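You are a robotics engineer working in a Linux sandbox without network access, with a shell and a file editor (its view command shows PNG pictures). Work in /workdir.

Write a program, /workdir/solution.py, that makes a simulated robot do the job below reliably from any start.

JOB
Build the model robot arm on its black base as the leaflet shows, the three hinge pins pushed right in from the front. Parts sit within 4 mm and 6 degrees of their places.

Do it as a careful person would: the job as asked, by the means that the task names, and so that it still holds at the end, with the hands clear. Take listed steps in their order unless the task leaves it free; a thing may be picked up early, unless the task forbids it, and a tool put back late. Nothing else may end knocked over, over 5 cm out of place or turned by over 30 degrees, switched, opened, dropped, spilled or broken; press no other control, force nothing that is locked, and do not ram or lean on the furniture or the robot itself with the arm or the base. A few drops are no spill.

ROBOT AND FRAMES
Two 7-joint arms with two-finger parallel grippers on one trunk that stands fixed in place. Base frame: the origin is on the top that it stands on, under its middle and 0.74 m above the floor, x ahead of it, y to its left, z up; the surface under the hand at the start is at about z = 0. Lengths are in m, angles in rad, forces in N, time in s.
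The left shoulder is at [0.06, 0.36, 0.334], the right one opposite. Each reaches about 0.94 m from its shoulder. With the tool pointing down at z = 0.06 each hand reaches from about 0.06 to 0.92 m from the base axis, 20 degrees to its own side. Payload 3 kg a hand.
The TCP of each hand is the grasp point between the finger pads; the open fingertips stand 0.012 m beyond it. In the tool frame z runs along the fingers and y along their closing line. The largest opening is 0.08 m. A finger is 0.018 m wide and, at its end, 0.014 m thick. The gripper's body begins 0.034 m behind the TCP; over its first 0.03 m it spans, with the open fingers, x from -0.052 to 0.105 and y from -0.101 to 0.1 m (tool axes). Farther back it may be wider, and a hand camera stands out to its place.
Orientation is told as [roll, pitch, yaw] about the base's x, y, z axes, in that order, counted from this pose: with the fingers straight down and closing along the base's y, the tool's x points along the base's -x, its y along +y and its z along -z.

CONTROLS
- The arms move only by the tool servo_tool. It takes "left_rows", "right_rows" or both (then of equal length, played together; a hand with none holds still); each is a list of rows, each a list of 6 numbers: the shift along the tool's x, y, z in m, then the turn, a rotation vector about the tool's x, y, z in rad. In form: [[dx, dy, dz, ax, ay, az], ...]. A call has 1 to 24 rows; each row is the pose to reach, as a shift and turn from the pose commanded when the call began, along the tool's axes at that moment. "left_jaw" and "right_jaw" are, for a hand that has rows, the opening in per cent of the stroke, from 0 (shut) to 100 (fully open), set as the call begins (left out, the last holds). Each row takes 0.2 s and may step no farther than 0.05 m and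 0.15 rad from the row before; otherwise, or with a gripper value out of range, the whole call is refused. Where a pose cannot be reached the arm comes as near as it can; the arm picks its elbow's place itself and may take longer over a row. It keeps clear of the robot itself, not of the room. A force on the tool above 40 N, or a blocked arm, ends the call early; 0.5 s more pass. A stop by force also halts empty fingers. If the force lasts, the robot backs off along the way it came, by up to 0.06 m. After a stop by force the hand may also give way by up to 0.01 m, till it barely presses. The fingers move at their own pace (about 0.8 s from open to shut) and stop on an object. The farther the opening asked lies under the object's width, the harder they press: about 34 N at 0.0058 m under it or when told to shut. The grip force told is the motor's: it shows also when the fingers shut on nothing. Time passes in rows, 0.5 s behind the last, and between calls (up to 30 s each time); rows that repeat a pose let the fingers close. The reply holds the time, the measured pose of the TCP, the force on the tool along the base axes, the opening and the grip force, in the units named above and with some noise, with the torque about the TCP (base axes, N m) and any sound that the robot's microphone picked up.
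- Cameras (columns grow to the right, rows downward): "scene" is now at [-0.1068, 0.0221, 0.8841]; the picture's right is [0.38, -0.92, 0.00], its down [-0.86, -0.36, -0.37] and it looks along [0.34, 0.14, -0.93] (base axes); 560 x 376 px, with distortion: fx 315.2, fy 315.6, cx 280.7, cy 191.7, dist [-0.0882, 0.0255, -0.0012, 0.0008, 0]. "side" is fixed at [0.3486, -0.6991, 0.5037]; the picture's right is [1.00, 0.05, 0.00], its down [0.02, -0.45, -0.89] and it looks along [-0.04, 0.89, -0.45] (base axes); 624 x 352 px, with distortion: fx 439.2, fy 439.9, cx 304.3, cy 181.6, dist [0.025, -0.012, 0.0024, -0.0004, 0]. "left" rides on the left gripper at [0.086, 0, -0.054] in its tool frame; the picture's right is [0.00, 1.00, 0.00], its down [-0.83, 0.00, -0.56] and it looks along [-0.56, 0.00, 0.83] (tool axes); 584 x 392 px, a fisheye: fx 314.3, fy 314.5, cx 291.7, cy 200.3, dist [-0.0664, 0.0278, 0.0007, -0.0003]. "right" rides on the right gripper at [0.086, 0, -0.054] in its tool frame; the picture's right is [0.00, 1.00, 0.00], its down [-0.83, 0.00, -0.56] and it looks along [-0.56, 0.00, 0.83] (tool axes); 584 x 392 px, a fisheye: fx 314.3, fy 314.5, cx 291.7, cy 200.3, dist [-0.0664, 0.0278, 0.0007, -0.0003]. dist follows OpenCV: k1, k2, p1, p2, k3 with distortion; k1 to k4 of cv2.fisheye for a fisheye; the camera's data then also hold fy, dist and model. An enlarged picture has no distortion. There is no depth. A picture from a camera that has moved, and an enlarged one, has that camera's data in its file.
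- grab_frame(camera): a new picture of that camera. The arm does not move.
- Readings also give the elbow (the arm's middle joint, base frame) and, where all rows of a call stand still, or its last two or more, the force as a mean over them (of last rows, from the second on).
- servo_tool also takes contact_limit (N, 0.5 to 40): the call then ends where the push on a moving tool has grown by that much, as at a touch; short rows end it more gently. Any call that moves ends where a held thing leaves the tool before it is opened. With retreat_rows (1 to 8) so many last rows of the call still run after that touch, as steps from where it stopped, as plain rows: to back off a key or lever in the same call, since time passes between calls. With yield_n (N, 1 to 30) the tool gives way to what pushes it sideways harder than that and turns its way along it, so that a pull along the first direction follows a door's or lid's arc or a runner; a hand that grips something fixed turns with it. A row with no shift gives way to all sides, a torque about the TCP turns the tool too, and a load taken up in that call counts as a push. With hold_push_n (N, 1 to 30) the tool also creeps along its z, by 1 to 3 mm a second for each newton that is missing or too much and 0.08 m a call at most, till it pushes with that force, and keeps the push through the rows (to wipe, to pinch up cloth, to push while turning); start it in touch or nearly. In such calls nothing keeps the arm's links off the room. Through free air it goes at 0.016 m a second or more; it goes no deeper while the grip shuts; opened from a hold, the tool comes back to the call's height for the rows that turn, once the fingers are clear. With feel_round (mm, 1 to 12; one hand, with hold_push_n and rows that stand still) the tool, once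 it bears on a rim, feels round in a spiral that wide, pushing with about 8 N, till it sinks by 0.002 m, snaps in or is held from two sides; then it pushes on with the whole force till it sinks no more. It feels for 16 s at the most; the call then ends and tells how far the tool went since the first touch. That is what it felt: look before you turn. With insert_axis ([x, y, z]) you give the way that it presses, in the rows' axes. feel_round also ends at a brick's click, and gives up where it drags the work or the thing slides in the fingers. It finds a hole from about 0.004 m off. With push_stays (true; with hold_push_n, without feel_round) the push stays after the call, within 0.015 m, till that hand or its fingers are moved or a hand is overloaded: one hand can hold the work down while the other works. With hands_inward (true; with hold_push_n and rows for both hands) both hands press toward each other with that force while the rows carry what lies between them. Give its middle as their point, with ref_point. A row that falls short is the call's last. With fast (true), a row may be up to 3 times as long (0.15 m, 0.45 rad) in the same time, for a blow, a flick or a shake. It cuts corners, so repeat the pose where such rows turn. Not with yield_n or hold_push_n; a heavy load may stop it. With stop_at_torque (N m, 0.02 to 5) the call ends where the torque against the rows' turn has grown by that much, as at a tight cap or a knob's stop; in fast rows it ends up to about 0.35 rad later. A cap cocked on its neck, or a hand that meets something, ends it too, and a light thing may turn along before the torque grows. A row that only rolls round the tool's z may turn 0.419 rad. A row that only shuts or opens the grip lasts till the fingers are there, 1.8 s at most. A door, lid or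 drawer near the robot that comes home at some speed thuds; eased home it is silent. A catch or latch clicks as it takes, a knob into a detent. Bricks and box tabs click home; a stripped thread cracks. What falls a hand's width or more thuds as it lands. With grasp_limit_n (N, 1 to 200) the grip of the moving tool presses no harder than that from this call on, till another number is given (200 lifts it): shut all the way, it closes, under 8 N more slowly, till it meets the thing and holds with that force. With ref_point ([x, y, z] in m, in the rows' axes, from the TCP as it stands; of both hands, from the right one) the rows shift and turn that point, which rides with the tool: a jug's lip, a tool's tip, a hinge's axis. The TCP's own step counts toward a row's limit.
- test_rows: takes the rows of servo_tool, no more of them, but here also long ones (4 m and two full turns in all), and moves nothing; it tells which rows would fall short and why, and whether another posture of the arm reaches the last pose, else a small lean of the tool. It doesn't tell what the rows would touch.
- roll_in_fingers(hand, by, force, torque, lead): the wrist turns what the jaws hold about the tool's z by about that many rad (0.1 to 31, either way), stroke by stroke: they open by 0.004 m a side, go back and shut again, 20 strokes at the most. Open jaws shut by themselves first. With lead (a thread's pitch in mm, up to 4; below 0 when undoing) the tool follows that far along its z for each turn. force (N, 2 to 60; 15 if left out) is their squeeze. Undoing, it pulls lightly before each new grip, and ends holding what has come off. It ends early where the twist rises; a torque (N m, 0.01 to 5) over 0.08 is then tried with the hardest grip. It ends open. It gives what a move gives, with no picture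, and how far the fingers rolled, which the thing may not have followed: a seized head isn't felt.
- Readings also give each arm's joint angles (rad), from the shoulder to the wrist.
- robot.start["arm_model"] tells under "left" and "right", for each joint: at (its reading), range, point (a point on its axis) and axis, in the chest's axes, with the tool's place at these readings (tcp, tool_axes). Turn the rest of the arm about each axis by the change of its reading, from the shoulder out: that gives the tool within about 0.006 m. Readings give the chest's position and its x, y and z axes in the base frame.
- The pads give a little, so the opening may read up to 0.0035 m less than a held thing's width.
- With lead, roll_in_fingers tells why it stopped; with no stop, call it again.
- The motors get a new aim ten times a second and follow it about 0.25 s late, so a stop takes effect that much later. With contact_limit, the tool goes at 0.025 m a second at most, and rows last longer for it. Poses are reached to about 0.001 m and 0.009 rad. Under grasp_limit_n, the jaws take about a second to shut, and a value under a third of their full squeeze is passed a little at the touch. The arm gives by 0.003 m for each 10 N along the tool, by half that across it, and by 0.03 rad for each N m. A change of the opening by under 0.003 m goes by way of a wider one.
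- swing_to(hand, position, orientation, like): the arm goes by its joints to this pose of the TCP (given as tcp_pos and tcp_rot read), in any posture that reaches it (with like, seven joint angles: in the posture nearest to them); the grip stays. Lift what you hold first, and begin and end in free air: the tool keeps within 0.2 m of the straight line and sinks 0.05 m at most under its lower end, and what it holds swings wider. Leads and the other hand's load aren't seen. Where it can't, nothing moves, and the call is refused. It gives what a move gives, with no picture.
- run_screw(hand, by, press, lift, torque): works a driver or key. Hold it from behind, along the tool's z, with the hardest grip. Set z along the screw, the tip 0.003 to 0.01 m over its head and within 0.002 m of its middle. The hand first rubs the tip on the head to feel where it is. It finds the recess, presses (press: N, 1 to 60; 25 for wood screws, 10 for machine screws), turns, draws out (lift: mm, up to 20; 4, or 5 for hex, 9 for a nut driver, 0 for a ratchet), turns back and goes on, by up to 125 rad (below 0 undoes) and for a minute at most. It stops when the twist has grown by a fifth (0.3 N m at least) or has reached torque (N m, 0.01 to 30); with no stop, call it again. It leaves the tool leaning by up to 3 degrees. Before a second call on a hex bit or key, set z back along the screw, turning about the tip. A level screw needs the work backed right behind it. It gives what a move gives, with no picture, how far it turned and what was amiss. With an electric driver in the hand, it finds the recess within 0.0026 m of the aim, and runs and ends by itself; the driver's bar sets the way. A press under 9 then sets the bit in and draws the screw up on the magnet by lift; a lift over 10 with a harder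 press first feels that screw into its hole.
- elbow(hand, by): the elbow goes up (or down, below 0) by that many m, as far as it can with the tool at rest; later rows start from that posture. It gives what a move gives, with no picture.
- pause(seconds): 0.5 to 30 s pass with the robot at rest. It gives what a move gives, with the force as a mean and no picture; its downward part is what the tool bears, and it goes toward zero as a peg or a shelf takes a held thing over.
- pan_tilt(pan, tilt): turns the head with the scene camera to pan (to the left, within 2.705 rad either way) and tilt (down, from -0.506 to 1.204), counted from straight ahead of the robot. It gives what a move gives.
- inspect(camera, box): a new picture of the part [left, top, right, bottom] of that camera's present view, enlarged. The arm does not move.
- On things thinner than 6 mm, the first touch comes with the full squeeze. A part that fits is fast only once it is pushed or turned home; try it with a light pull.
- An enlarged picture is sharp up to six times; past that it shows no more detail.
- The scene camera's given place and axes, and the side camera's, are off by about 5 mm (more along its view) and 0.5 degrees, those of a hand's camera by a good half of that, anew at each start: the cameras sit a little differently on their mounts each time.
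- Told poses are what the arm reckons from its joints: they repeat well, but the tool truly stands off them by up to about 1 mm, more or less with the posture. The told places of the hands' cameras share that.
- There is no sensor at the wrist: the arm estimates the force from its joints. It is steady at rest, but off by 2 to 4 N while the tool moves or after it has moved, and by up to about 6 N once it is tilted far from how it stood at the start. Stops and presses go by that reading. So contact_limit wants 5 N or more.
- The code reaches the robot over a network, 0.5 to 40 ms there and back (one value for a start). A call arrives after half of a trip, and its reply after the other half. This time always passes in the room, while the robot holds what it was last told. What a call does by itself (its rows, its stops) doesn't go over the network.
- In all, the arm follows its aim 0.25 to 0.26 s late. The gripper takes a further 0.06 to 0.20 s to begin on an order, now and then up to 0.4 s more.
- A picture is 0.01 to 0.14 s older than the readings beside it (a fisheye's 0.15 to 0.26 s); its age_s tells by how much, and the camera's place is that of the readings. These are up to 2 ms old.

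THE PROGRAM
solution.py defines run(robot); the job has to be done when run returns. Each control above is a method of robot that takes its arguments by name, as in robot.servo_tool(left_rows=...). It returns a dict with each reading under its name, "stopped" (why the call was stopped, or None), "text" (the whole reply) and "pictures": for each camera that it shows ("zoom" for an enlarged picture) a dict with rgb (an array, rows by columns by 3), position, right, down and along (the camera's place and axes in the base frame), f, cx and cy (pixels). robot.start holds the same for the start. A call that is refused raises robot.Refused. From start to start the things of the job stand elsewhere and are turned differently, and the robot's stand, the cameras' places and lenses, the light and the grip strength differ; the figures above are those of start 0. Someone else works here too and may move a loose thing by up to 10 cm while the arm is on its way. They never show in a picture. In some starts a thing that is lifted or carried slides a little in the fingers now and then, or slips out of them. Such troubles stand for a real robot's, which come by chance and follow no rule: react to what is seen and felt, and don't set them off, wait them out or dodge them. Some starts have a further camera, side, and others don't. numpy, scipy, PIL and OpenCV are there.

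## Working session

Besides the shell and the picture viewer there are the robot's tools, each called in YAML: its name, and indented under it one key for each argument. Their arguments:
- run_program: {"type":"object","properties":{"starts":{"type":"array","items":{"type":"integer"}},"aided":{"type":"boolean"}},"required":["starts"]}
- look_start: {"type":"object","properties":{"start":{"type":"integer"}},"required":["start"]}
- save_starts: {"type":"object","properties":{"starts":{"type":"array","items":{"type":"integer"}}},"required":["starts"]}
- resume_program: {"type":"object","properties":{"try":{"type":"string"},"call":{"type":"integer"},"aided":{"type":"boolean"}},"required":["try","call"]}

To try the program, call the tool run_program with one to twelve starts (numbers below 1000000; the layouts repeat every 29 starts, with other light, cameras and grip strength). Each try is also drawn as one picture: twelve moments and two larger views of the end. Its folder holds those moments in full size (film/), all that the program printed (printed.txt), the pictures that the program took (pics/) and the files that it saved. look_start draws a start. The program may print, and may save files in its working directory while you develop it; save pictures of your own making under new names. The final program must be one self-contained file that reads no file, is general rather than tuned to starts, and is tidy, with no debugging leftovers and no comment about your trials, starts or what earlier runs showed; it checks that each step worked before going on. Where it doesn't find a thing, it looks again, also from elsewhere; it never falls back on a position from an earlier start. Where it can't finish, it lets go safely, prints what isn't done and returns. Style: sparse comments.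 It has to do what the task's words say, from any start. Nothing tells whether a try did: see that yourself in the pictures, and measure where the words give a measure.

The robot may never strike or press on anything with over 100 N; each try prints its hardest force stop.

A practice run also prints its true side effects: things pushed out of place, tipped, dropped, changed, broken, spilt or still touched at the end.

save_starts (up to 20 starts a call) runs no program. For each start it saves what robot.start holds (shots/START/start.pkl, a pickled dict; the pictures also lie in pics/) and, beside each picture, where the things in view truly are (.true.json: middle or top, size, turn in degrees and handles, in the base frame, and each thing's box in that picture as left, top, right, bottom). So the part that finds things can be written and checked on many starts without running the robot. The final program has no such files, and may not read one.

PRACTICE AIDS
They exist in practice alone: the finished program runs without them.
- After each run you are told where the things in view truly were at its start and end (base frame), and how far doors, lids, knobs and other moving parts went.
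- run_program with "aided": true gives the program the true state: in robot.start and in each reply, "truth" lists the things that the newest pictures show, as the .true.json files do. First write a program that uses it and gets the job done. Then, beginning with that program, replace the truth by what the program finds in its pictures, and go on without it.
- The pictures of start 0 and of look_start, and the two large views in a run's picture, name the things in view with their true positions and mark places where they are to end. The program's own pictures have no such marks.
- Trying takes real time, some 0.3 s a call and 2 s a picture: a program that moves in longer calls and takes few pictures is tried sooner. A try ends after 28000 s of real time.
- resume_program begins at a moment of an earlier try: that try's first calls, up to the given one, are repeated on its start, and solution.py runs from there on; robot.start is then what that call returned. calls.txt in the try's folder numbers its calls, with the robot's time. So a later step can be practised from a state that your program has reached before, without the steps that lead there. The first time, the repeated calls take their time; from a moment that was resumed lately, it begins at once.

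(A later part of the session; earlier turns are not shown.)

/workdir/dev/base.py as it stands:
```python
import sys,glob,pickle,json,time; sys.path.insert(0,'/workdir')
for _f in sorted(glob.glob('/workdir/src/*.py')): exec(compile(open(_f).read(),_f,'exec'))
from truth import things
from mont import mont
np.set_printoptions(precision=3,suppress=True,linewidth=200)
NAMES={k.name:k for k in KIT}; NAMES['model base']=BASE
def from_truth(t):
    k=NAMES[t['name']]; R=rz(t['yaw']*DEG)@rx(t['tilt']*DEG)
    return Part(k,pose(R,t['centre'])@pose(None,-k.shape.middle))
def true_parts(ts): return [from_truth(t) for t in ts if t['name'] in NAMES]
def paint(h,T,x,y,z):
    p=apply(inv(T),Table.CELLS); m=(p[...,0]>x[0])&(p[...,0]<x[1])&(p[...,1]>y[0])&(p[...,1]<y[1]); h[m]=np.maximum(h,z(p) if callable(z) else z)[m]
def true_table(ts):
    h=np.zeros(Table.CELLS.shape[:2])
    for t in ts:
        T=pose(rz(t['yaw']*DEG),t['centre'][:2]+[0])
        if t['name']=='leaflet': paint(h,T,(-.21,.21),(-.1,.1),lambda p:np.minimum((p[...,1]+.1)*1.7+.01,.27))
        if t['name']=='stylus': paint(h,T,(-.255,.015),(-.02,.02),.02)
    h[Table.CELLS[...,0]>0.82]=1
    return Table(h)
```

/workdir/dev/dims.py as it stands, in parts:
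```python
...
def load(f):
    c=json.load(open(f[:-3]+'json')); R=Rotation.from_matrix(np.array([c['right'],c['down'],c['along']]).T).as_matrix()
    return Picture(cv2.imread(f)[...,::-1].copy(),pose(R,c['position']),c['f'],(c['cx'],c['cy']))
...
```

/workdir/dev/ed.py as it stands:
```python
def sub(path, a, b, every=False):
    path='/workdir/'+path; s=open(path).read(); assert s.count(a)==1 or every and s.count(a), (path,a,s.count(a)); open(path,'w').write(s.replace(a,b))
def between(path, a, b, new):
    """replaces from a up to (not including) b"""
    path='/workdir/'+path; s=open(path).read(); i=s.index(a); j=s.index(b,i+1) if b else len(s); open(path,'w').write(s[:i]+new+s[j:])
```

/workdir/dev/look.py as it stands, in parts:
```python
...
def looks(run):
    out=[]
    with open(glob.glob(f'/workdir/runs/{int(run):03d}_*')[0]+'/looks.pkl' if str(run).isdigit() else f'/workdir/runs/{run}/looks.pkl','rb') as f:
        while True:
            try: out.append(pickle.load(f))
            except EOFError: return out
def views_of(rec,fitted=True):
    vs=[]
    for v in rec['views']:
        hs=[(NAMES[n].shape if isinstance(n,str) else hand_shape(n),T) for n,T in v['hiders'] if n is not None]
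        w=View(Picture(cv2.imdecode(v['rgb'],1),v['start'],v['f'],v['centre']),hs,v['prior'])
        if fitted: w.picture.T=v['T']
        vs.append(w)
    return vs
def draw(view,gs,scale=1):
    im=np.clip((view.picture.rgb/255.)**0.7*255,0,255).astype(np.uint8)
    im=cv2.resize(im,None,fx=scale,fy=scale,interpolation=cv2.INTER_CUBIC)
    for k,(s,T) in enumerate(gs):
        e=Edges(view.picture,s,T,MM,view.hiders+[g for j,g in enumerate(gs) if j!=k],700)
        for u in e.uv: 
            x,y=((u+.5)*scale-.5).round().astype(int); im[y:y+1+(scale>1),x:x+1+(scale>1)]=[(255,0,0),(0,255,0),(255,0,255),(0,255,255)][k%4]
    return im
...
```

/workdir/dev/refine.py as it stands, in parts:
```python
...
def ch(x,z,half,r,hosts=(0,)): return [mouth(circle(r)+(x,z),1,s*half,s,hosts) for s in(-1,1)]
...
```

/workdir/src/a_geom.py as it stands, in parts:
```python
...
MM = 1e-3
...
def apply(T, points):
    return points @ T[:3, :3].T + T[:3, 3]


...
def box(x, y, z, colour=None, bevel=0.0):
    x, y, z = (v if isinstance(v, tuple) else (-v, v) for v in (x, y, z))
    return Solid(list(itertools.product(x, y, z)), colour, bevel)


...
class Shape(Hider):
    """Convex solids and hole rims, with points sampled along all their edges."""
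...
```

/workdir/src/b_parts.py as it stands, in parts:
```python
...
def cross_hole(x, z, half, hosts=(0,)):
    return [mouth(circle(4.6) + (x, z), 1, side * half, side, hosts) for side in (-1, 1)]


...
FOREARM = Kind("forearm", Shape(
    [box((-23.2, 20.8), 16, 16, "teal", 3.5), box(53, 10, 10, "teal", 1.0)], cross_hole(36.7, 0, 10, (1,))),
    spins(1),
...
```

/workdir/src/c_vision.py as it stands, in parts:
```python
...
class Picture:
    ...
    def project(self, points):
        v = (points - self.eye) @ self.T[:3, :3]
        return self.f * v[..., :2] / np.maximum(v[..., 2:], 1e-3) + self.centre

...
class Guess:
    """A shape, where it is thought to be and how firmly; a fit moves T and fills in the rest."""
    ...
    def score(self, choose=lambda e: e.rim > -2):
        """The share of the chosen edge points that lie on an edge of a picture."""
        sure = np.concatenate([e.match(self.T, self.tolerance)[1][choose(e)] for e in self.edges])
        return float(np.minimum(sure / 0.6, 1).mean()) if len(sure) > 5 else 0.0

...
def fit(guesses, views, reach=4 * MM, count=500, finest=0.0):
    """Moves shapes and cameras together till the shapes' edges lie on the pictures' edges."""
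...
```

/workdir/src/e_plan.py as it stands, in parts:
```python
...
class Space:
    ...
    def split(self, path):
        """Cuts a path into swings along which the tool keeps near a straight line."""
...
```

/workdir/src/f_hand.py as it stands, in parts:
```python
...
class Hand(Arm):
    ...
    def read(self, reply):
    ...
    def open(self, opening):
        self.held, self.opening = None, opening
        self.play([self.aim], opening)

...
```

```bash
cd /workdir && cat dev/look.py dev/refine.py; grep -h "kept" runs/027_start0/log.txt | awk '{printf "%s:%s_%s ", $3,$4,$5}' | cut -c1-2500
```

```text
"""python dev/look.py RUN i j k ... -> /tmp/look.png with overlays"""
exec(open('/workdir/dev/base.py').read())
def looks(run):
    out=[]
    with open(glob.glob(f'/workdir/runs/{int(run):03d}_*')[0]+'/looks.pkl' if str(run).isdigit() else f'/workdir/runs/{run}/looks.pkl','rb') as f:
        while True:
            try: out.append(pickle.load(f))
            except EOFError: return out
def views_of(rec,fitted=True):
    vs=[]
    for v in rec['views']:
        hs=[(NAMES[n].shape if isinstance(n,str) else hand_shape(n),T) for n,T in v['hiders'] if n is not None]
        w=View(Picture(cv2.imdecode(v['rgb'],1),v['start'],v['f'],v['centre']),hs,v['prior'])
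        if fitted: w.picture.T=v['T']
        vs.append(w)
    return vs
def draw(view,gs,scale=1):
    im=np.clip((view.picture.rgb/255.)**0.7*255,0,255).astype(np.uint8)
    im=cv2.resize(im,None,fx=scale,fy=scale,interpolation=cv2.INTER_CUBIC)
    for k,(s,T) in enumerate(gs):
        e=Edges(view.picture,s,T,MM,view.hiders+[g for j,g in enumerate(gs) if j!=k],700)
        for u in e.uv: 
            x,y=((u+.5)*scale-.5).round().astype(int); im[y:y+1+(scale>1),x:x+1+(scale>1)]=[(255,0,0),(0,255,0),(255,0,255),(0,255,255)][k%4]
    return im
if __name__=='__main__' and len(sys.argv)>2 and 'look.py' in sys.argv[0]:
    L=looks(sys.argv[1]); ims=[]
    for i in map(int,sys.argv[2:]):
        for v in views_of(L[i]):
            im=draw(v,[(NAMES[g[0]].shape,g[2]) for g in L[i]['guesses'] if g[0]]); cv2.putText(im,f"{i} {L[i]['tag']}",(5,15),0,.5,(255,255,0)); ims.append(im)
    H=max(i.shape[0] for i in ims);W=max(i.shape[1] for i in ims); n=3 if len(ims)!=4 else 2
    ims=[np.pad(i,((0,H-i.shape[0]),(0,W-i.shape[1]),(0,0))) for i in ims]; ims+=[ims[0]*0]*(-len(ims)%n)
    cv2.imwrite('/tmp/look.png',np.vstack([np.hstack(ims[k:k+n]) for k in range(0,len(ims),n)])[...,::-1])
"""python dev/refine.py RUN... : refines the dimensions below on recorded looks"""
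import sys; RUNS=sys.argv[1:]; sys.argv=['x']
exec(open('/workdir/dev/look.py').read())
from scipy.spatial import cKDTree
def ch(x,z,half,r,hosts=(0,)): return [mouth(circle(r)+(x,z),1,s*half,s,hosts) for s in(-1,1)]
D={
'base':(dict(x0=-72,x1=60,hy=50,h=18,r=33,hb=36,p=12,hp=64,hx=-52.5,hr=6.6),lambda x0,x1,hy,h,r,hb,p,hp,hx,hr:Shape([box((x0,x1),hy,(0,h),None,.6),lathe([(r,h-1),(r,hb)],None,.6),box(p,p,(hb-1,hp),None,1.)],[mouth(circle(hr)+(hx,0),2,h,1)])),
'dial ring':(dict(r=29.5,h=10,s=12.5),lambda r,h,s:Shape([lathe([(r,0),(r,h)],None,.6)],[mouth(rectangle(s,s),2,h,1),mouth(rectangle(s,s),2,0,-1)])),
'turret':(dict(r=31,hd=25.7,hx=23,hy=20,e=64,c=6,top=70,cy=10.4,px=18.5,hz=50.3,hr=4.45),lambda r,hd,hx,hy,e,c,top,cy,px,hz,hr:Shape([lathe([(r,0),(r,hd)],None,.8),box(hx,hy,(25,e),None,.6)]+[prism([(-hx,25),(hx,25),(hx,top-c),(hx-c,top),(c-hx,top),(-hx,top-c)],1,(s*cy,s*hy),None,.6) for s in(-1,1)],ch(0,hz,hy,hr,(1,2,3))+[mouth(rectangle(px,10.6),2,e,1,(1,)),mouth(rectangle(12.5,12.5),2,0,-1)])),
'lower arm':(dict(hx=18,hz=55,c=2,hy=10,h=31,hr=4.45),lambda hx,hz,c,hy,h,hr:Shape([prism(rectangle(hx,hz,c),1,(-hy,hy),None,1.)],ch(0,h,hy,hr)+ch(0,-h,hy,hr))),
'elbow housing':(dict(hx=24,hy=20,e=5,c=5,cy=10.4,h=78,r=16,top=90,sy=16,sx=70,sc=4,s0=42,s1=56,hz=18.2,hr=4.45,mr=6.7,mx=-53,ky=10.5,k0=48.5,k1=71.5),lambda hx,hy,e,c,cy,h,r,top,sy,sx,sc,s0,s1,hz,hr,mr,mx,ky,k0,k1:Shape([box(hx,hy,(e,h),None,.6),lathe([(r,77),(r,top)],None,.8),prism([(-23,-sy),(-23,sy),(sc-sx,sy),(-sx,sy-sc),(-sx,sc-sy),(sc-sx,-sy)],2,(s0,s1),None,1.)]+[prism([(-hx,c),(c-hx,0),(hx-c,0),(hx,c),(hx,40),(-hx,40)],1,(s*cy,s*hy),None,.6) for s in(-1,1)],ch(0,hz,hy,hr,(0,3,4))+[mouth(circle(mr),2,top,1,(1,)),mouth(circle(mr)+(mx,0),2,s1,1,(2,)),mouth(rectangle(ky,(k0,k1)),0,hx,1)])),
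'forearm':(dict(b0=-23.2,b1=20.8,hb=16,bev=3.5,L=53,ty=10,tz=11,hx=36.7,hr=4.45,tb=1),lambda b0,b1,hb,bev,L,ty,tz,hx,hr,tb:Shape([box((b0,b1),hb,hb,None,bev),box(L,ty,tz,None,tb)],ch(hx,0,ty,hr,(1,)))),
'wrist housing':(dict(hy=20,cx=52,hz=18,hx=16,hr=4.45,fx=54,fr=10.5,ky=10.5,kz=11.5),lambda hy,cx,hz,hx,hr,fx,fr,ky,kz:Shape([prism(np.r_[circle(hy)+(cx,0),[(0,hy),(0,-hy)]],2,(-hz,hz),None,.6)],ch(hx,0,hy,hr)+[mouth(circle(fr)+(fx,0),2,hz*s,s) for s in(-1,1)]+[mouth(rectangle(ky,kz),0,0,-1)])),
'axis motor':(dict(r=14,z1=16.5,zc=38.2,rc=12.2,top=40,z0=10.3,rt=4,zt=3,rp=6),lambda r,z1,zc,rc,top,z0,rt,zt,rp:Shape([lathe([(r,z1),(r,zc),(rc,top)]),lathe([(r,z0),(r,z1)],None,.4),lathe([(rt,0),(rp,zt),(rp,11)])])),
'tool flange':(dict(r=15,z0=24.5,top=36,rt=8.5,zt=1.5,rs=10,hr=7.5),lambda r,z0,top,rt,zt,rs,hr:Shape([lathe([(r,z0),(r,top-.8),(r-.8,top)]),lathe([(rt,0),(rs,zt),(rs,25)])],[mouth(circle(hr),2,top,1)])),
'hinge pin':(dict(r=9,z0=43,top=56,rt=1.3,zt=6,rs=4),lambda r,z0,top,rt,zt,rs:Shape([lathe([(r,z0),(r,top-1.2),(r-1.2,top)]),lathe([(rt,0),(rs,zt),(rs,44)])])),
'stylus':(dict(r=7,z0=66,top=84,rt=1.5,zt=10,rs=5),lambda r,z0,top,rt,zt,rs:Shape([lathe([(r,z0),(r,top-2),(r-2,top)]),lathe([(rt,0),(rs,zt),(rs,67)])])),
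}
par={n:{k:float(v) for k,v in D[n][0].items()} for n in D}
import os
if os.path.exists('/tmp/par.pkl'):
    for n,p in pickle.load(open('/tmp/par.pkl','rb')).items(): par[n].update({k:v for k,v in p.items() if k in par[n]})
data=[]
for run in RUNS:
    for r in looks(run):
        if r['tag'].startswith(('after','survey')): continue
        if r['tag'].startswith('align') and data and data[-1]['tag']==r['tag'] and sum(d['tag']==r['tag'] for d in data[-3:])>=3: continue
        data.append(r)
idx={}
for n in par:
    for k in par[n]: idx[n,k]=len(idx)
N=len(idx)
for it in range(3):
    sh={n:D[n][1](**par[n]) for n in D}; pert={n:[D[n][1](**{**par[n],k:par[n][k]+0.2}) for k in par[n]] for n in D}
    H=np.eye(N)*2; g=np.array([2*(D[n][0][k]-par[n][k]) for n,k in idx]); sc={n:[] for n in D}
    for r in data:
        vs=views_of(r,False); gs=[Guess(sh[x[0]],x[2],x[3] if r['tag']!='calib' else ON_TABLE) for x in r['guesses']]
        for v in vs: v.prior=spread(.6,.1)
        fit(gs,vs,2.5*MM,800)
        if min(x.score() for x in gs if x.seen>30)<.75: continue
        nb=len(gs); P=block_diag(*[x.prior for x in gs+vs]); M=len(P); Hl=np.zeros((N+M,N+M)); gl=np.zeros(N+M); Hl[N:,N:]=P
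        gl[N:]=-P@np.concatenate([twist_to(x.start,x.T,x.about) for x in gs]+[twist_to(v.start,v.picture.T,v.about) for v in vs])
        for i,(G,x) in enumerate(zip(gs,r['guesses'])):
            n=x[0]; sc[n].append(G.score())
            for k,(v,e) in enumerate(zip(vs,G.edges)):
                if len(e.local)<10: continue
                p=v.picture; miss,sure=e.match(G.T,.5*MM); J=e.slopes(G.T,G.about); uv=p.project(apply(G.T,e.local)); cols=[]
                for q in pert[n]:
                    X,Tn,_,_=q.outline(apply(inv(G.T),p.eye),0); u2=p.project(apply(G.T,X)); t2=unit(p.project(apply(G.T,X+Tn*MM))-u2)
                    _,j=cKDTree(u2).query(uv); n2=t2[j][:,::-1]*[1,-1]; cs=dot(n2,e.normal); nn=unit(n2*np.sign(cs)[:,None]+e.normal)
                    d=dot(u2[j]-uv,nn)*e.pixel*1e3/0.2; cols.append(np.where((abs(cs)>.95)&(abs(d)<1.6),d,0))
                A=np.c_[np.array(cols).T*MM,J,-J@lever(G.about-v.about)]; w=sure*.2/max(.15*MM,.6*e.pixel)**2
                ii=np.r_[[idx[n,a] for a in par[n]],N+6*i+np.arange(6),N+6*(nb+k)+np.arange(6)]
                Hl[np.ix_(ii,ii)]+=(A*w[:,None]).T@A; gl[ii]+=A.T@(w*miss)
        X=np.linalg.solve(Hl[N:,N:],Hl[N:,:N]); H+=Hl[:N,:N]-Hl[:N,N:]@X; g+=gl[:N]-X.T@gl[N:]
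    for n,k in (('base','x1'),('elbow housing','top'),('turret','top'),('base','hp'),('forearm','L'),('hinge pin','top'),('stylus','top'),('axis motor','top'),('tool flange','top')):
        H[idx[n,k],idx[n,k]]+=200; g[idx[n,k]]+=200*(D[n][0][k]-par[n][k])
    d=np.linalg.solve(H,g); sd=np.sqrt(np.diag(np.linalg.inv(H)))
    for n,k in idx: par[n][k]+=np.clip(1.3*d[idx[n,k]],-1,1)
    print(it,{n[:6]:round(float(np.mean(s)),3) for n,s in sc.items() if s},flush=True)
for n in par:
    if sc[n]: print(n,len(sc[n]),' '.join(f"{k}={v:.2f}"+('?' if sd[idx[n,k]]>.15 else '') for k,v in par[n].items()))
pickle.dump(par,open('/tmp/par.pkl','wb'))
0:calib_ 1:calib_ 2:calib_ 3:calib_ 4:calib_ 5:calib_ 6:calib_ 7:calib_ 8:pick_ 9:twins_ 10:pick_ 11:pick_ 12:align_dial 13:align_dial 14:align_dial 15:after_dial 16:pick_ 17:pick_ 18:align_turret 19:align_turret 20:after_turret 21:pick_ 22:pick_ 23:align_lower 24:align_lower 25:align_lower 26:align_lower 27:after_lower 28:pick_ 29:pick_ 30:align_hinge 31:align_hinge 32:align_hinge 33:align_hinge 34:align_hinge 35:align_hinge 36:align_hinge 37:after_shoulder 38:pick_ 39:pick_ 40:align_elbow 41:align_elbow 42:align_elbow 43:align_elbow 44:after_elbow 45:pick_ 46:pick_ 47:align_hinge 48:align_hinge 49:align_hinge 50:align_hinge 51:align_hinge 52:align_hinge 53:after_elbow 54:pick_ 55:pick_ 56:align_axis 57:align_axis 58:align_axis 59:after_base 60:pick_ 61:pick_ 62:align_axis 63:align_axis 64:align_axis 65:after_shelf 66:pick_ 67:pick_ 68:align_axis 69:align_axis 70:align_axis 71:align_axis 72:align_axis 73:align_axis 74:after_top 75:pick_ 76:pick_ 77:align_forearm 78:align_forearm 79:align_forearm 80:align_forearm 81:align_forearm 82:align_forearm 83:align_forearm 84:align_forearm 85:align_forearm 86:align_forearm 87:align_forearm 88:align_forearm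 89:align_forearm 90:align_forearm 91:align_forearm 92:align_forearm 93:align_forearm 94:align_forearm 95:align_forearm 96:align_forearm 97:align_forearm 98:align_forearm 99:align_forearm 100:align_forearm 101:align_forearm 102:align_forearm 103:align_forearm 104:align_forearm 105:align_forearm 106:align_forearm 107:align_forearm 108:align_forearm 109:align_forearm 110:align_forearm 111:align_forearm 112:align_forearm 113:align_forearm 114:align_forearm 115:align_forearm 116:align_forearm 117:align_forearm 118:align_forearm 119:align_forearm 120:align_forearm 121:align_forearm 122:align_forearm 123:align_forearm 124:align_forearm 125:align_forearm 126:after_forearm 127:pick_ 128:pick_ 129:align_wrist 130:align_wrist 131:align_wrist 132:align_wrist 133:align_wrist 134:align_wrist 135:after_wrist 136:pick_ 137:pick_ 138:pick_ 139:align_hinge 140:align_hinge 141:align_hinge 142:align_hinge 143:align_hinge 144:align_hinge 145:after_wrist 146:pick_ 147:pick_ 148:align_tool 149:align_tool 150:align_tool 151:after_tool 152:pick_ 153:pick_ 154:align_stylus 155:align_stylus 156:align_stylus 157:after_stylus 
```

```bash
cd /workdir && export OMP_NUM_THREADS=1 OPENBLAS_NUM_THREADS=1 && python dev/look.py 027_start0 79 84 125 126
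```

```text
(no output)
```

View /tmp/look.png

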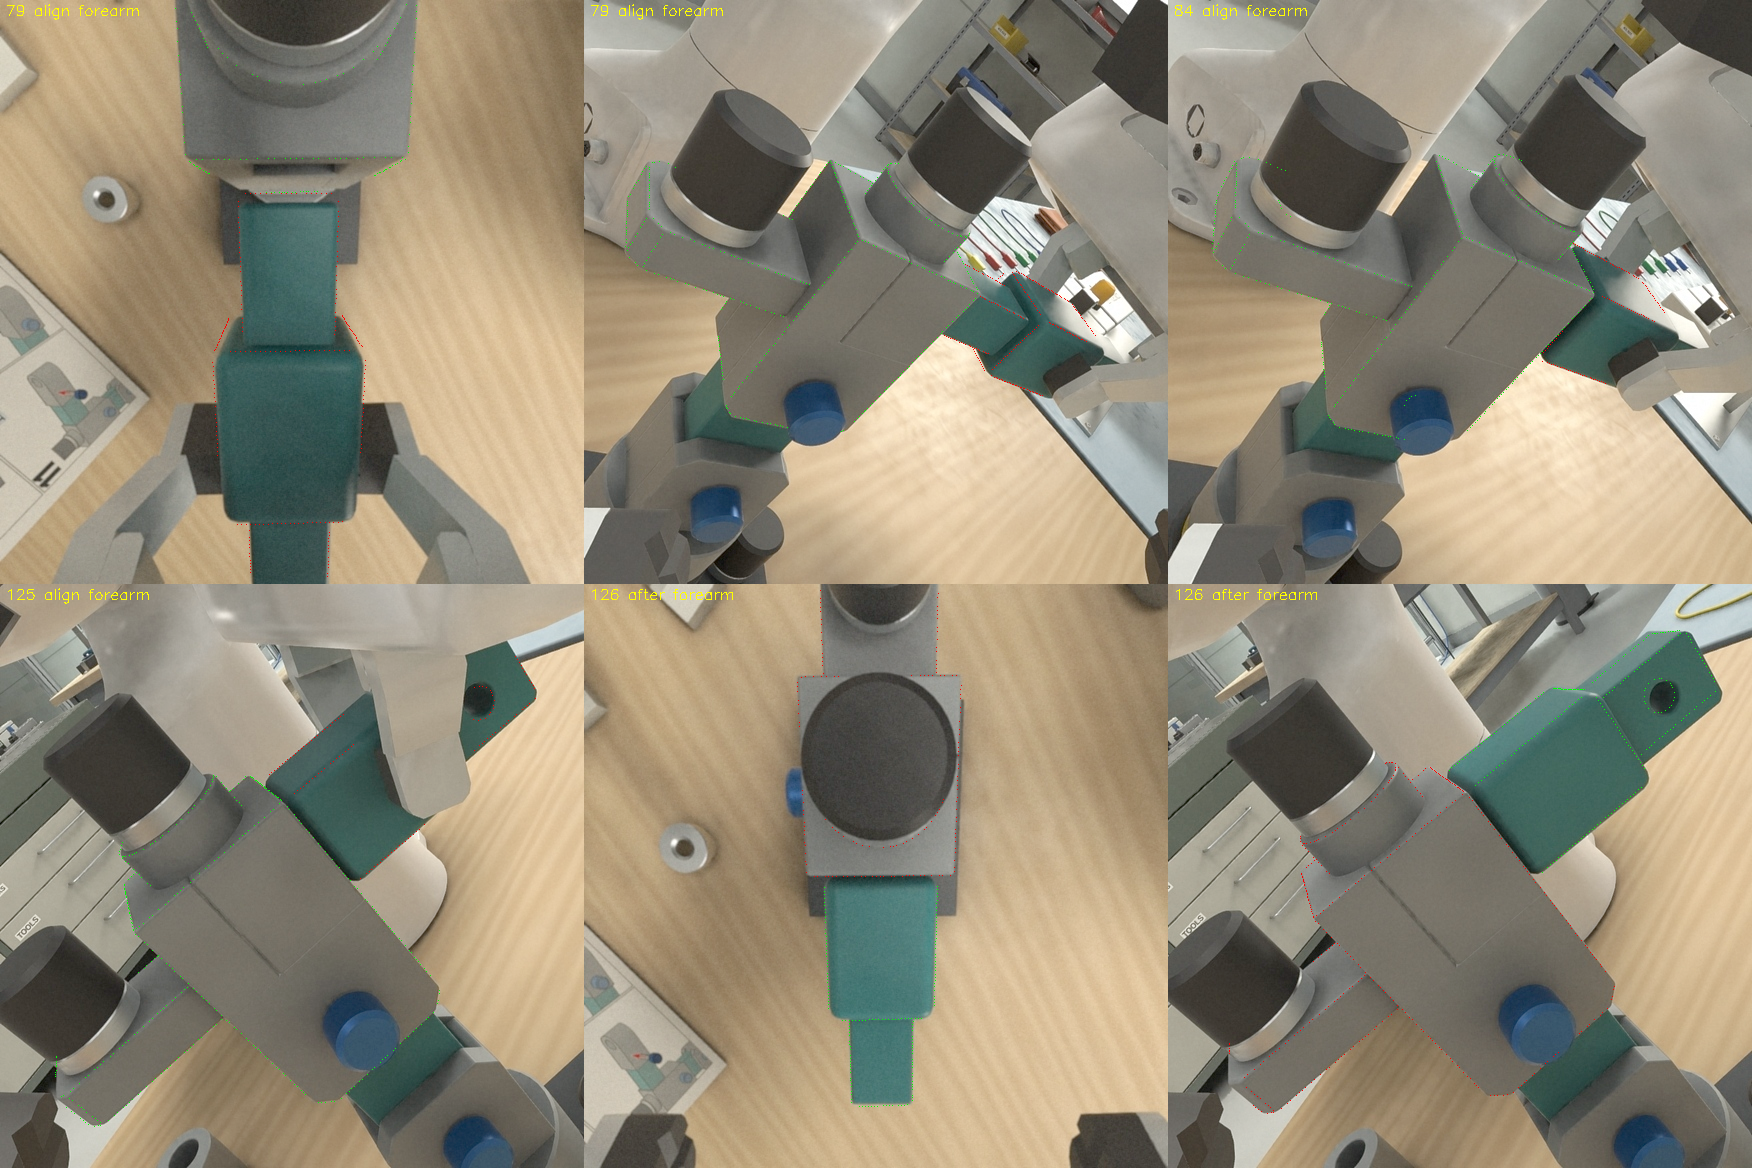

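```bash
cd /workdir && export OMP_NUM_THREADS=1 OPENBLAS_NUM_THREADS=1 && python - <<'E'
exec(open('dev/ed.py').read())
between('dev/refine.py',"'forearm':(dict","'wrist housing':(dict","""'forearm':(dict(b0=-23.2,b1=20.8,hb=16,hz=16,bev=3.5,L=53,ty=10,tz=12,hx=36.7,hr=4.45,tb=1,py=10,pz=12),lambda b0,b1,hb,hz,bev,L,ty,tz,hx,hr,tb,py,pz:Shape([box((b0,b1),hb,hz,None,bev),box((0,L),ty,tz,None,tb),box((-L,0),py,pz,None,tb)],ch(hx,0,ty,hr,(1,)))),
""")
sub('dev/refine.py',"ky=10.5,kz=11.5)","ky=10.5,kz=12.3)")
sub('dev/refine.py',"k0=48.5,k1=71.5","k0=47.7,k1=72.3")
sub('dev/refine.py',"        if r['tag'].startswith(('after','survey')): continue\n","        if not any(x[0] in ONLY for x in r['guesses']): continue\n")
sub('dev/refine.py',"data=[]\n","data=[]; ONLY=os.environ.get('ONLY',','.join(D)).split(',')\n")
sub('dev/refine.py',"if min(x.score() for x in gs if x.seen>30)<.75","if min([x.score() for x in gs if x.seen>30],default=0)<.7")
E
sed -n '/^.forearm/,+2p' dev/refine.py | cut -c1-120; rm -f /tmp/par.pkl; time ONLY="forearm,wrist housing,tool flange,stylus" python dev/refine.py 027_start0 027_start1 027_start2 027_start8 027_start4
```

```text
'forearm':(dict(b0=-23.2,b1=20.8,hb=16,hz=16,bev=3.5,L=53,ty=10,tz=12,hx=36.7,hr=4.45,tb=1,py=10,pz=12),lambda b0,b1,hb,
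'wrist housing':(dict(hy=20,cx=52,hz=18,hx=16,hr=4.45,fx=54,fr=10.5,ky=10.5,kz=12.3),lambda hy,cx,hz,hx,hr,fx,fr,ky,kz:S
'axis motor':(dict(r=14,z1=16.5,zc=38.2,rc=12.2,top=40,z0=10.3,rt=4,zt=3,rp=6),lambda r,z1,zc,rc,top,z0,rt,zt,rp:Shape([
0 {'elbow ': 0.888, 'forear': 0.813, 'wrist ': 0.952, 'tool f': 0.894, 'hinge ': 0.89, 'stylus': 0.92}
1 {'elbow ': 0.897, 'forear': 0.844, 'wrist ': 0.955, 'tool f': 0.891, 'hinge ': 0.896, 'stylus': 0.93}
2 {'elbow ': 0.884, 'forear': 0.846, 'wrist ': 0.958, 'tool f': 0.888, 'hinge ': 0.899, 'stylus': 0.929}
elbow housing 11 hx=24.10 hy=20.12 e=5.11 c=5.30 cy=9.84? h=77.80 r=16.08 top=90.04 sy=16.02 sx=69.76 sc=3.62 s0=42.26 s1=56.00 hz=18.03 hr=4.72 mr=5.64? mx=-53.88? ky=10.98? k0=49.32 k1=72.25?
forearm 52 b0=-22.74 b1=20.92 hb=15.91 hz=16.00 bev=3.10 L=52.53 ty=9.99 tz=11.99 hx=36.64 hr=4.53 tb=0.94 py=9.98 pz=11.08
wrist housing 57 hy=20.02 cx=51.56 hz=17.91 hx=15.70 hr=4.60 fx=53.70 fr=10.57 ky=10.41 kz=12.53
tool flange 36 r=15.16 z0=24.39 top=36.10 rt=8.32? zt=1.79 rs=10.04 hr=7.37
hinge pin 16 r=8.86 z0=43.42 top=56.13 rt=1.53 zt=4.90? rs=3.85
stylus 24 r=7.00 z0=66.33 top=84.13 rt=1.52 zt=7.69 rs=4.87
real	0m31.526s
user	0m30.482s
sys	0m0.589s
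```

```bash
cd /workdir && export OMP_NUM_THREADS=1 OPENBLAS_NUM_THREADS=1 && cat > /tmp/v.py <<'E'
import sys; A=sys.argv[1:]; sys.argv=['x']
exec(open('/workdir/dev/look.py').read())
for run in A:
    L=looks(run)
    print(run,[(i,r['tag'][:12],len(r['views'])) for i,r in enumerate(L) if any(g[0]=='forearm' for g in r['guesses'])][:40])
E
python /tmp/v.py 027_start1 027_start2 027_start8 027_start4 | sed 's/align forear/af/g; s/align wrist /aw/g' | cut -c1-900
```

```text
027_start1 [(8, 'pick', 1), (9, 'twins', 1), (72, 'pick', 1), (73, 'pick', 1), (74, 'af', 1), (75, 'af', 1), (76, 'af', 2), (77, 'af', 1), (78, 'af', 1), (79, 'after forear', 2), (83, 'aw', 1), (84, 'aw', 2), (85, 'aw', 1), (86, 'aw', 2), (87, 'aw', 1), (88, 'aw', 1), (89, 'aw', 1), (90, 'aw', 2), (91, 'aw', 3), (92, 'aw', 1), (93, 'aw', 1), (94, 'aw', 1), (95, 'aw', 2), (96, 'aw', 1), (97, 'aw', 2), (98, 'aw', 1), (99, 'aw', 2), (100, 'aw', 1), (101, 'aw', 1), (102, 'aw', 1), (103, 'aw', 2), (104, 'aw', 1), (105, 'aw', 2), (106, 'aw', 1), (107, 'aw', 2), (108, 'aw', 1), (115, 'aw', 1), (116, 'aw', 2), (117, 'aw', 3), (118, 'aw', 1)]
027_start2 [(8, 'pick', 1), (9, 'twins', 1), (74, 'pick', 1), (75, 'pick', 1), (76, 'af', 1), (77, 'af', 1), (78, 'af', 2), (79, 'af', 1), (80, 'af', 1), (81, 'af', 1), (82, 'af', 1), (83, 'after forear', 2), (87, 'aw', 1), (88, 'aw', 2), (89, 'aw', 3), (90, 'aw', 1), (91, 'aw', 2), (92, 'aw', 3), (93, 'aw', 1), (94, 'aw', 1), (95, 'after wrist ', 2)]
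027_start8 [(8, 'pick', 1), (9, 'twins', 1), (71, 'pick', 1), (72, 'pick', 1), (73, 'af', 1), (74, 'pick', 1), (75, 'pick', 1), (76, 'af', 1), (77, 'af', 1), (78, 'af', 2), (79, 'af', 1), (80, 'af', 1), (81, 'af', 1), (82, 'af', 1), (83, 'after forear', 2), (87, 'aw', 1), (88, 'aw', 1), (89, 'aw', 1), (90, 'after wrist ', 1)]
027_start4 [(8, 'pick', 1), (9, 'twins', 1), (70, 'pick', 1), (71, 'pick', 1), (72, 'af', 1), (73, 'af', 1), (74, 'af', 2), (75, 'af', 1), (76, 'af', 1), (77, 'af', 1), (78, 'af', 1), (79, 'af', 2), (80, 'af', 3), (81, 'af', 1), (82, 'af', 2), (83, 'af', 3), (84, 'af', 1), (85, 'af', 1), (86, 'af', 1), (87, 'af', 1), (88, 'af', 2), (89, 'af', 1), (90, 'af', 2), (91, 'af', 1), (92, 'af', 1), (93, 'af', 1), (94, 'af', 1), (95, 'af', 2), (96, 'af', 1), (97, 'af', 2), (98, 'af', 1), (99, 'af', 2), (100, 'af', 1), (101, 'af', 1), (102, 'af', 1), (103, 'af', 1), (104, 'af', 2), (105, 'af', 1), (106, 'af', 2), (107, 'af', 1)]
```

```bash
cd /workdir && export OMP_NUM_THREADS=1 OPENBLAS_NUM_THREADS=1 && cat > dev/crop.py <<'E'
"""python dev/crop.py KIND RUN:i:view ... -> /tmp/look.png, crops round a kind, refitted with the present shapes"""
import sys; A=sys.argv[1:]; sys.argv=['x']
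exec(open('/workdir/dev/look.py').read())
ims=[]
for a in A[1:]:
    run,i,k=a.split(':'); r=looks(run)[int(i)]; vs=views_of(r,False)
    gs=[Guess(NAMES[g[0]].shape,g[2],g[3],g[4]) for g in r['guesses']]; fit(gs,vs,3*MM,800)
    v=vs[int(k)]; g=[g for g,x in zip(gs,r['guesses']) if x[0]==A[0]][0]
    uv=v.picture.project(apply(g.T,g.shape.corners)); lo=np.clip(uv.min(0)-15,0,None).astype(int); hi=np.minimum(uv.max(0)+15,v.picture.size).astype(int)
    im=draw(v,[(x.shape,x.T) for x in gs],2)[2*lo[1]:2*hi[1],2*lo[0]:2*hi[0]]
    s=min(1,620/max(im.shape[:2])); im=cv2.resize(im,None,fx=s,fy=s,interpolation=cv2.INTER_AREA); cv2.putText(im,f"{a} {g.score():.2f}",(5,15),0,.5,(255,255,0)); ims.append(np.pad(im,((0,621-im.shape[0]),(0,621-im.shape[1]),(0,0))))
ims+=[ims[0]*0]*(-len(ims)%3)
cv2.imwrite('/tmp/look.png',np.vstack([np.hstack(ims[k:k+3]) for k in range(0,len(ims),3)])[...,::-1])
E
python - <<'E'
exec(open('dev/ed.py').read())
sub('src/b_parts.py','[box((-23.2, 20.8), 16, 16, "teal", 3.5), box(53, 10, 10, "teal", 1.0)], cross_hole(36.7, 0, 10, (1,))),','[box((-22.8, 21), 16, 16, "teal", 3.1), box((0, 52.6), 10, 12, "teal", 1.0), box((-52.6, 0), 10, 11, "teal", 1.0)],\n    cross_hole(36.7, 0, 10, (1,))),')
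E
python dev/crop.py forearm 027_start1:9:0 027_start2:9:0 027_start8:9:0 027_start4:9:0 027_start8:78:1 027_start2:83:1
```

```text
(no output)
```

View /tmp/look.png

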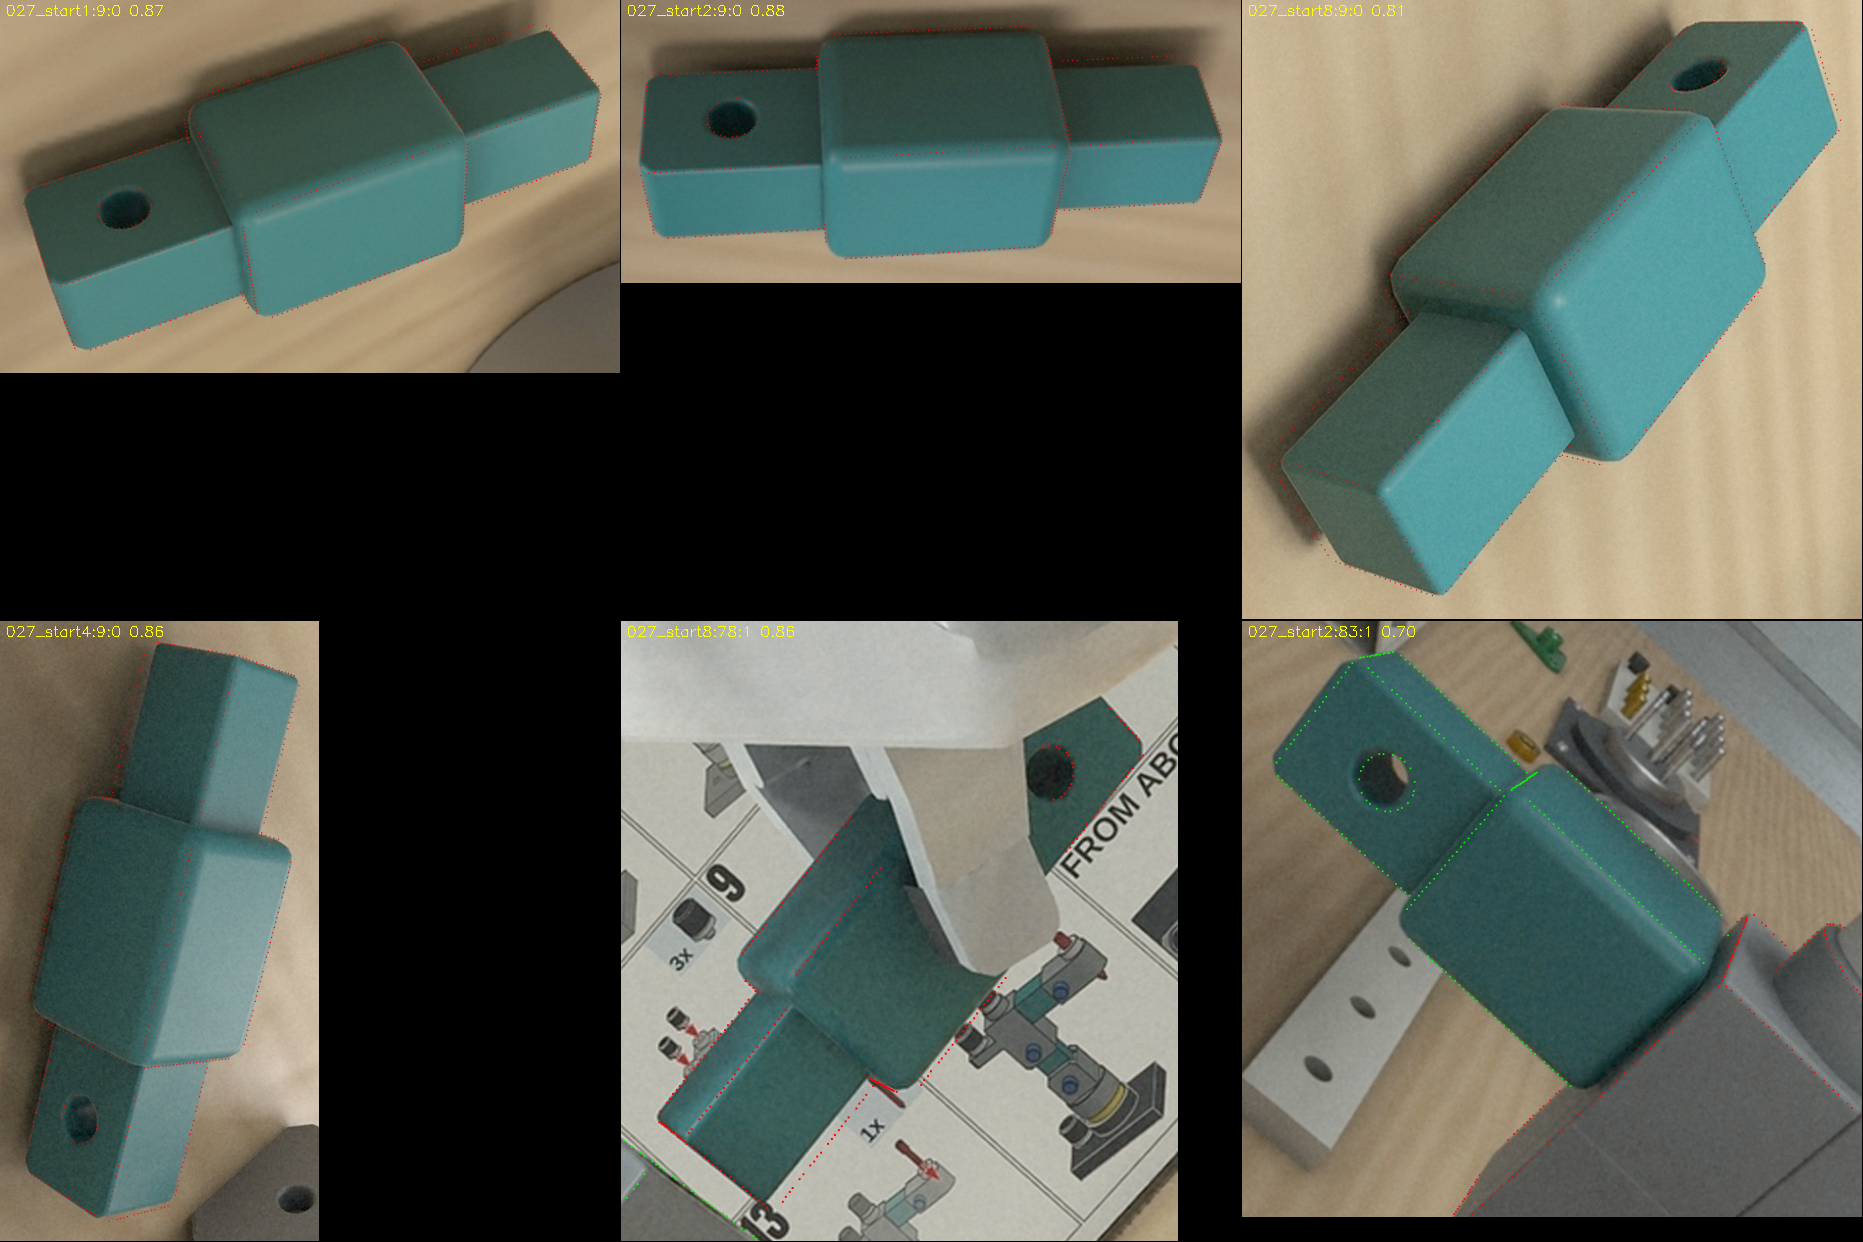

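```bash
cd /workdir && export OMP_NUM_THREADS=1 OPENBLAS_NUM_THREADS=1 && python - <<'E'
exec(open('dev/ed.py').read())
between('dev/refine.py',"'forearm':(dict","'wrist housing':(dict","""'forearm':(dict(b0=-22.8,b1=21,hb=16,z0=-15.5,z1=15.5,bev=3.1,L=52.6,P=52.6,ty=10,tz=12,hx=36.7,hz=0,hr=4.5,tb=1,py=10,p0=-9.8,p1=10.2,pb=1),lambda b0,b1,hb,z0,z1,bev,L,P,ty,tz,hx,hz,hr,tb,py,p0,p1,pb:Shape([box((b0,b1),hb,(z0,z1),None,bev),box((0,L),ty,tz,None,tb),box((-P,0),py,(p0,p1),None,pb)],ch(hx,hz,ty,hr,(1,)))),
""")
sub('dev/refine.py',"k0=47.7,k1=72.3","k0=49.6,k1=70.4")
E
rm -f /tmp/par.pkl; for i in 1 2; do ONLY="forearm,wrist housing,tool flange,stylus" python dev/refine.py 027_start0 027_start1 027_start2 027_start8 027_start4; done | tail -9
```

```text
0 {'elbow ': 0.879, 'forear': 0.841, 'wrist ': 0.958, 'tool f': 0.89, 'hinge ': 0.893, 'stylus': 0.928}
1 {'elbow ': 0.877, 'forear': 0.854, 'wrist ': 0.957, 'tool f': 0.89, 'hinge ': 0.894, 'stylus': 0.928}
2 {'elbow ': 0.885, 'forear': 0.854, 'wrist ': 0.957, 'tool f': 0.89, 'hinge ': 0.897, 'stylus': 0.928}
elbow housing 12 hx=24.14 hy=20.05 e=5.11 c=5.25 cy=10.50? h=77.89 r=16.09 top=90.07 sy=16.02 sx=70.33 sc=4.12 s0=42.29 s1=55.93 hz=18.07 hr=4.72 mr=7.02? mx=-52.68? ky=11.12? k0=49.56 k1=69.87
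forearm 53 b0=-22.73 b1=21.32 hb=15.98 z0=-15.90 z1=16.25 bev=3.88 L=52.77 P=52.51 ty=9.98 tz=11.91 hx=37.07 hz=0.36 hr=4.46 tb=0.80 py=10.06 p0=-9.43 p1=10.22 pb=1.14
wrist housing 57 hy=19.99 cx=51.48 hz=17.87 hx=15.68 hr=4.59 fx=53.63 fr=10.55 ky=10.39 kz=12.74
tool flange 36 r=15.15 z0=24.41 top=36.09 rt=8.24? zt=1.84 rs=10.02 hr=7.37
hinge pin 16 r=8.85 z0=43.41 top=56.11 rt=1.61 zt=5.06 rs=3.85
stylus 24 r=6.99 z0=66.25 top=84.05 rt=1.53 zt=7.60 rs=4.87
```

```bash
cd /workdir && export OMP_NUM_THREADS=1 OPENBLAS_NUM_THREADS=1 && python - <<'E'
import json,glob
f=sorted(glob.glob('shots/0/pics/*scene*.true.json')+glob.glob('shots/0/*scene*.true.json'))[0]
d=json.load(open(f)); d=d if isinstance(d,list) else d.get('things',d)
for t in d: print(t['name'],t.get('size'),{k:v for k,v in t.items() if k not in('name','size','centre','box','turn','yaw')})
E
python dev/crop.py "wrist housing" 027_start1:84:1 027_start1:91:2 027_start1:99:1 027_start2:89:1 027_start2:89:2 027_start8:88:0
```

```text
model base [0.132, 0.1, 0.064] {'tilt': 0, 'foot_top_z': [0.0, 0.064]}
dial ring [0.059, 0.059, 0.01] {'tilt': 0, 'foot_top_z': [0.0, 0.01]}
turret [0.062, 0.062, 0.07] {'tilt': 0, 'foot_top_z': [0.0, 0.07]}
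lower arm [0.036, 0.02, 0.11] {'tilt': 90, 'foot_top_z': [0.0, 0.02]}
elbow housing [0.094, 0.04, 0.09] {'tilt': 0, 'foot_top_z': [0.0, 0.09]}
forearm [0.106, 0.032, 0.032] {'tilt': 0, 'foot_top_z': [0.0, 0.032]}
wrist housing [0.072, 0.04, 0.036] {'tilt': 0, 'foot_top_z': [0.0, 0.036]}
hinge pin [0.018, 0.018, 0.056] {'tilt': 90, 'foot_top_z': [0.004, 0.024]}
hinge pin [0.018, 0.018, 0.056] {'tilt': 90, 'foot_top_z': [0.004, 0.024]}
hinge pin [0.018, 0.018, 0.056] {'tilt': 90, 'foot_top_z': [0.004, 0.024]}
axis motor [0.028, 0.028, 0.04] {'tilt': 0, 'foot_top_z': [0.0, 0.04]}
axis motor [0.028, 0.028, 0.04] {'tilt': 0, 'foot_top_z': [0.0, 0.04]}
axis motor [0.028, 0.028, 0.04] {'tilt': 0, 'foot_top_z': [0.0, 0.04]}
tool flange [0.03, 0.03, 0.036] {'tilt': 0, 'foot_top_z': [0.0, 0.036]}
stylus [0.014, 0.014, 0.084] {'tilt': 0, 'foot_top_z': [0.004, 0.088]}
leaflet [0.42, 0.193, 0.265] {'tilt': 0, 'foot_top_z': [0.0, 0.265]}
```

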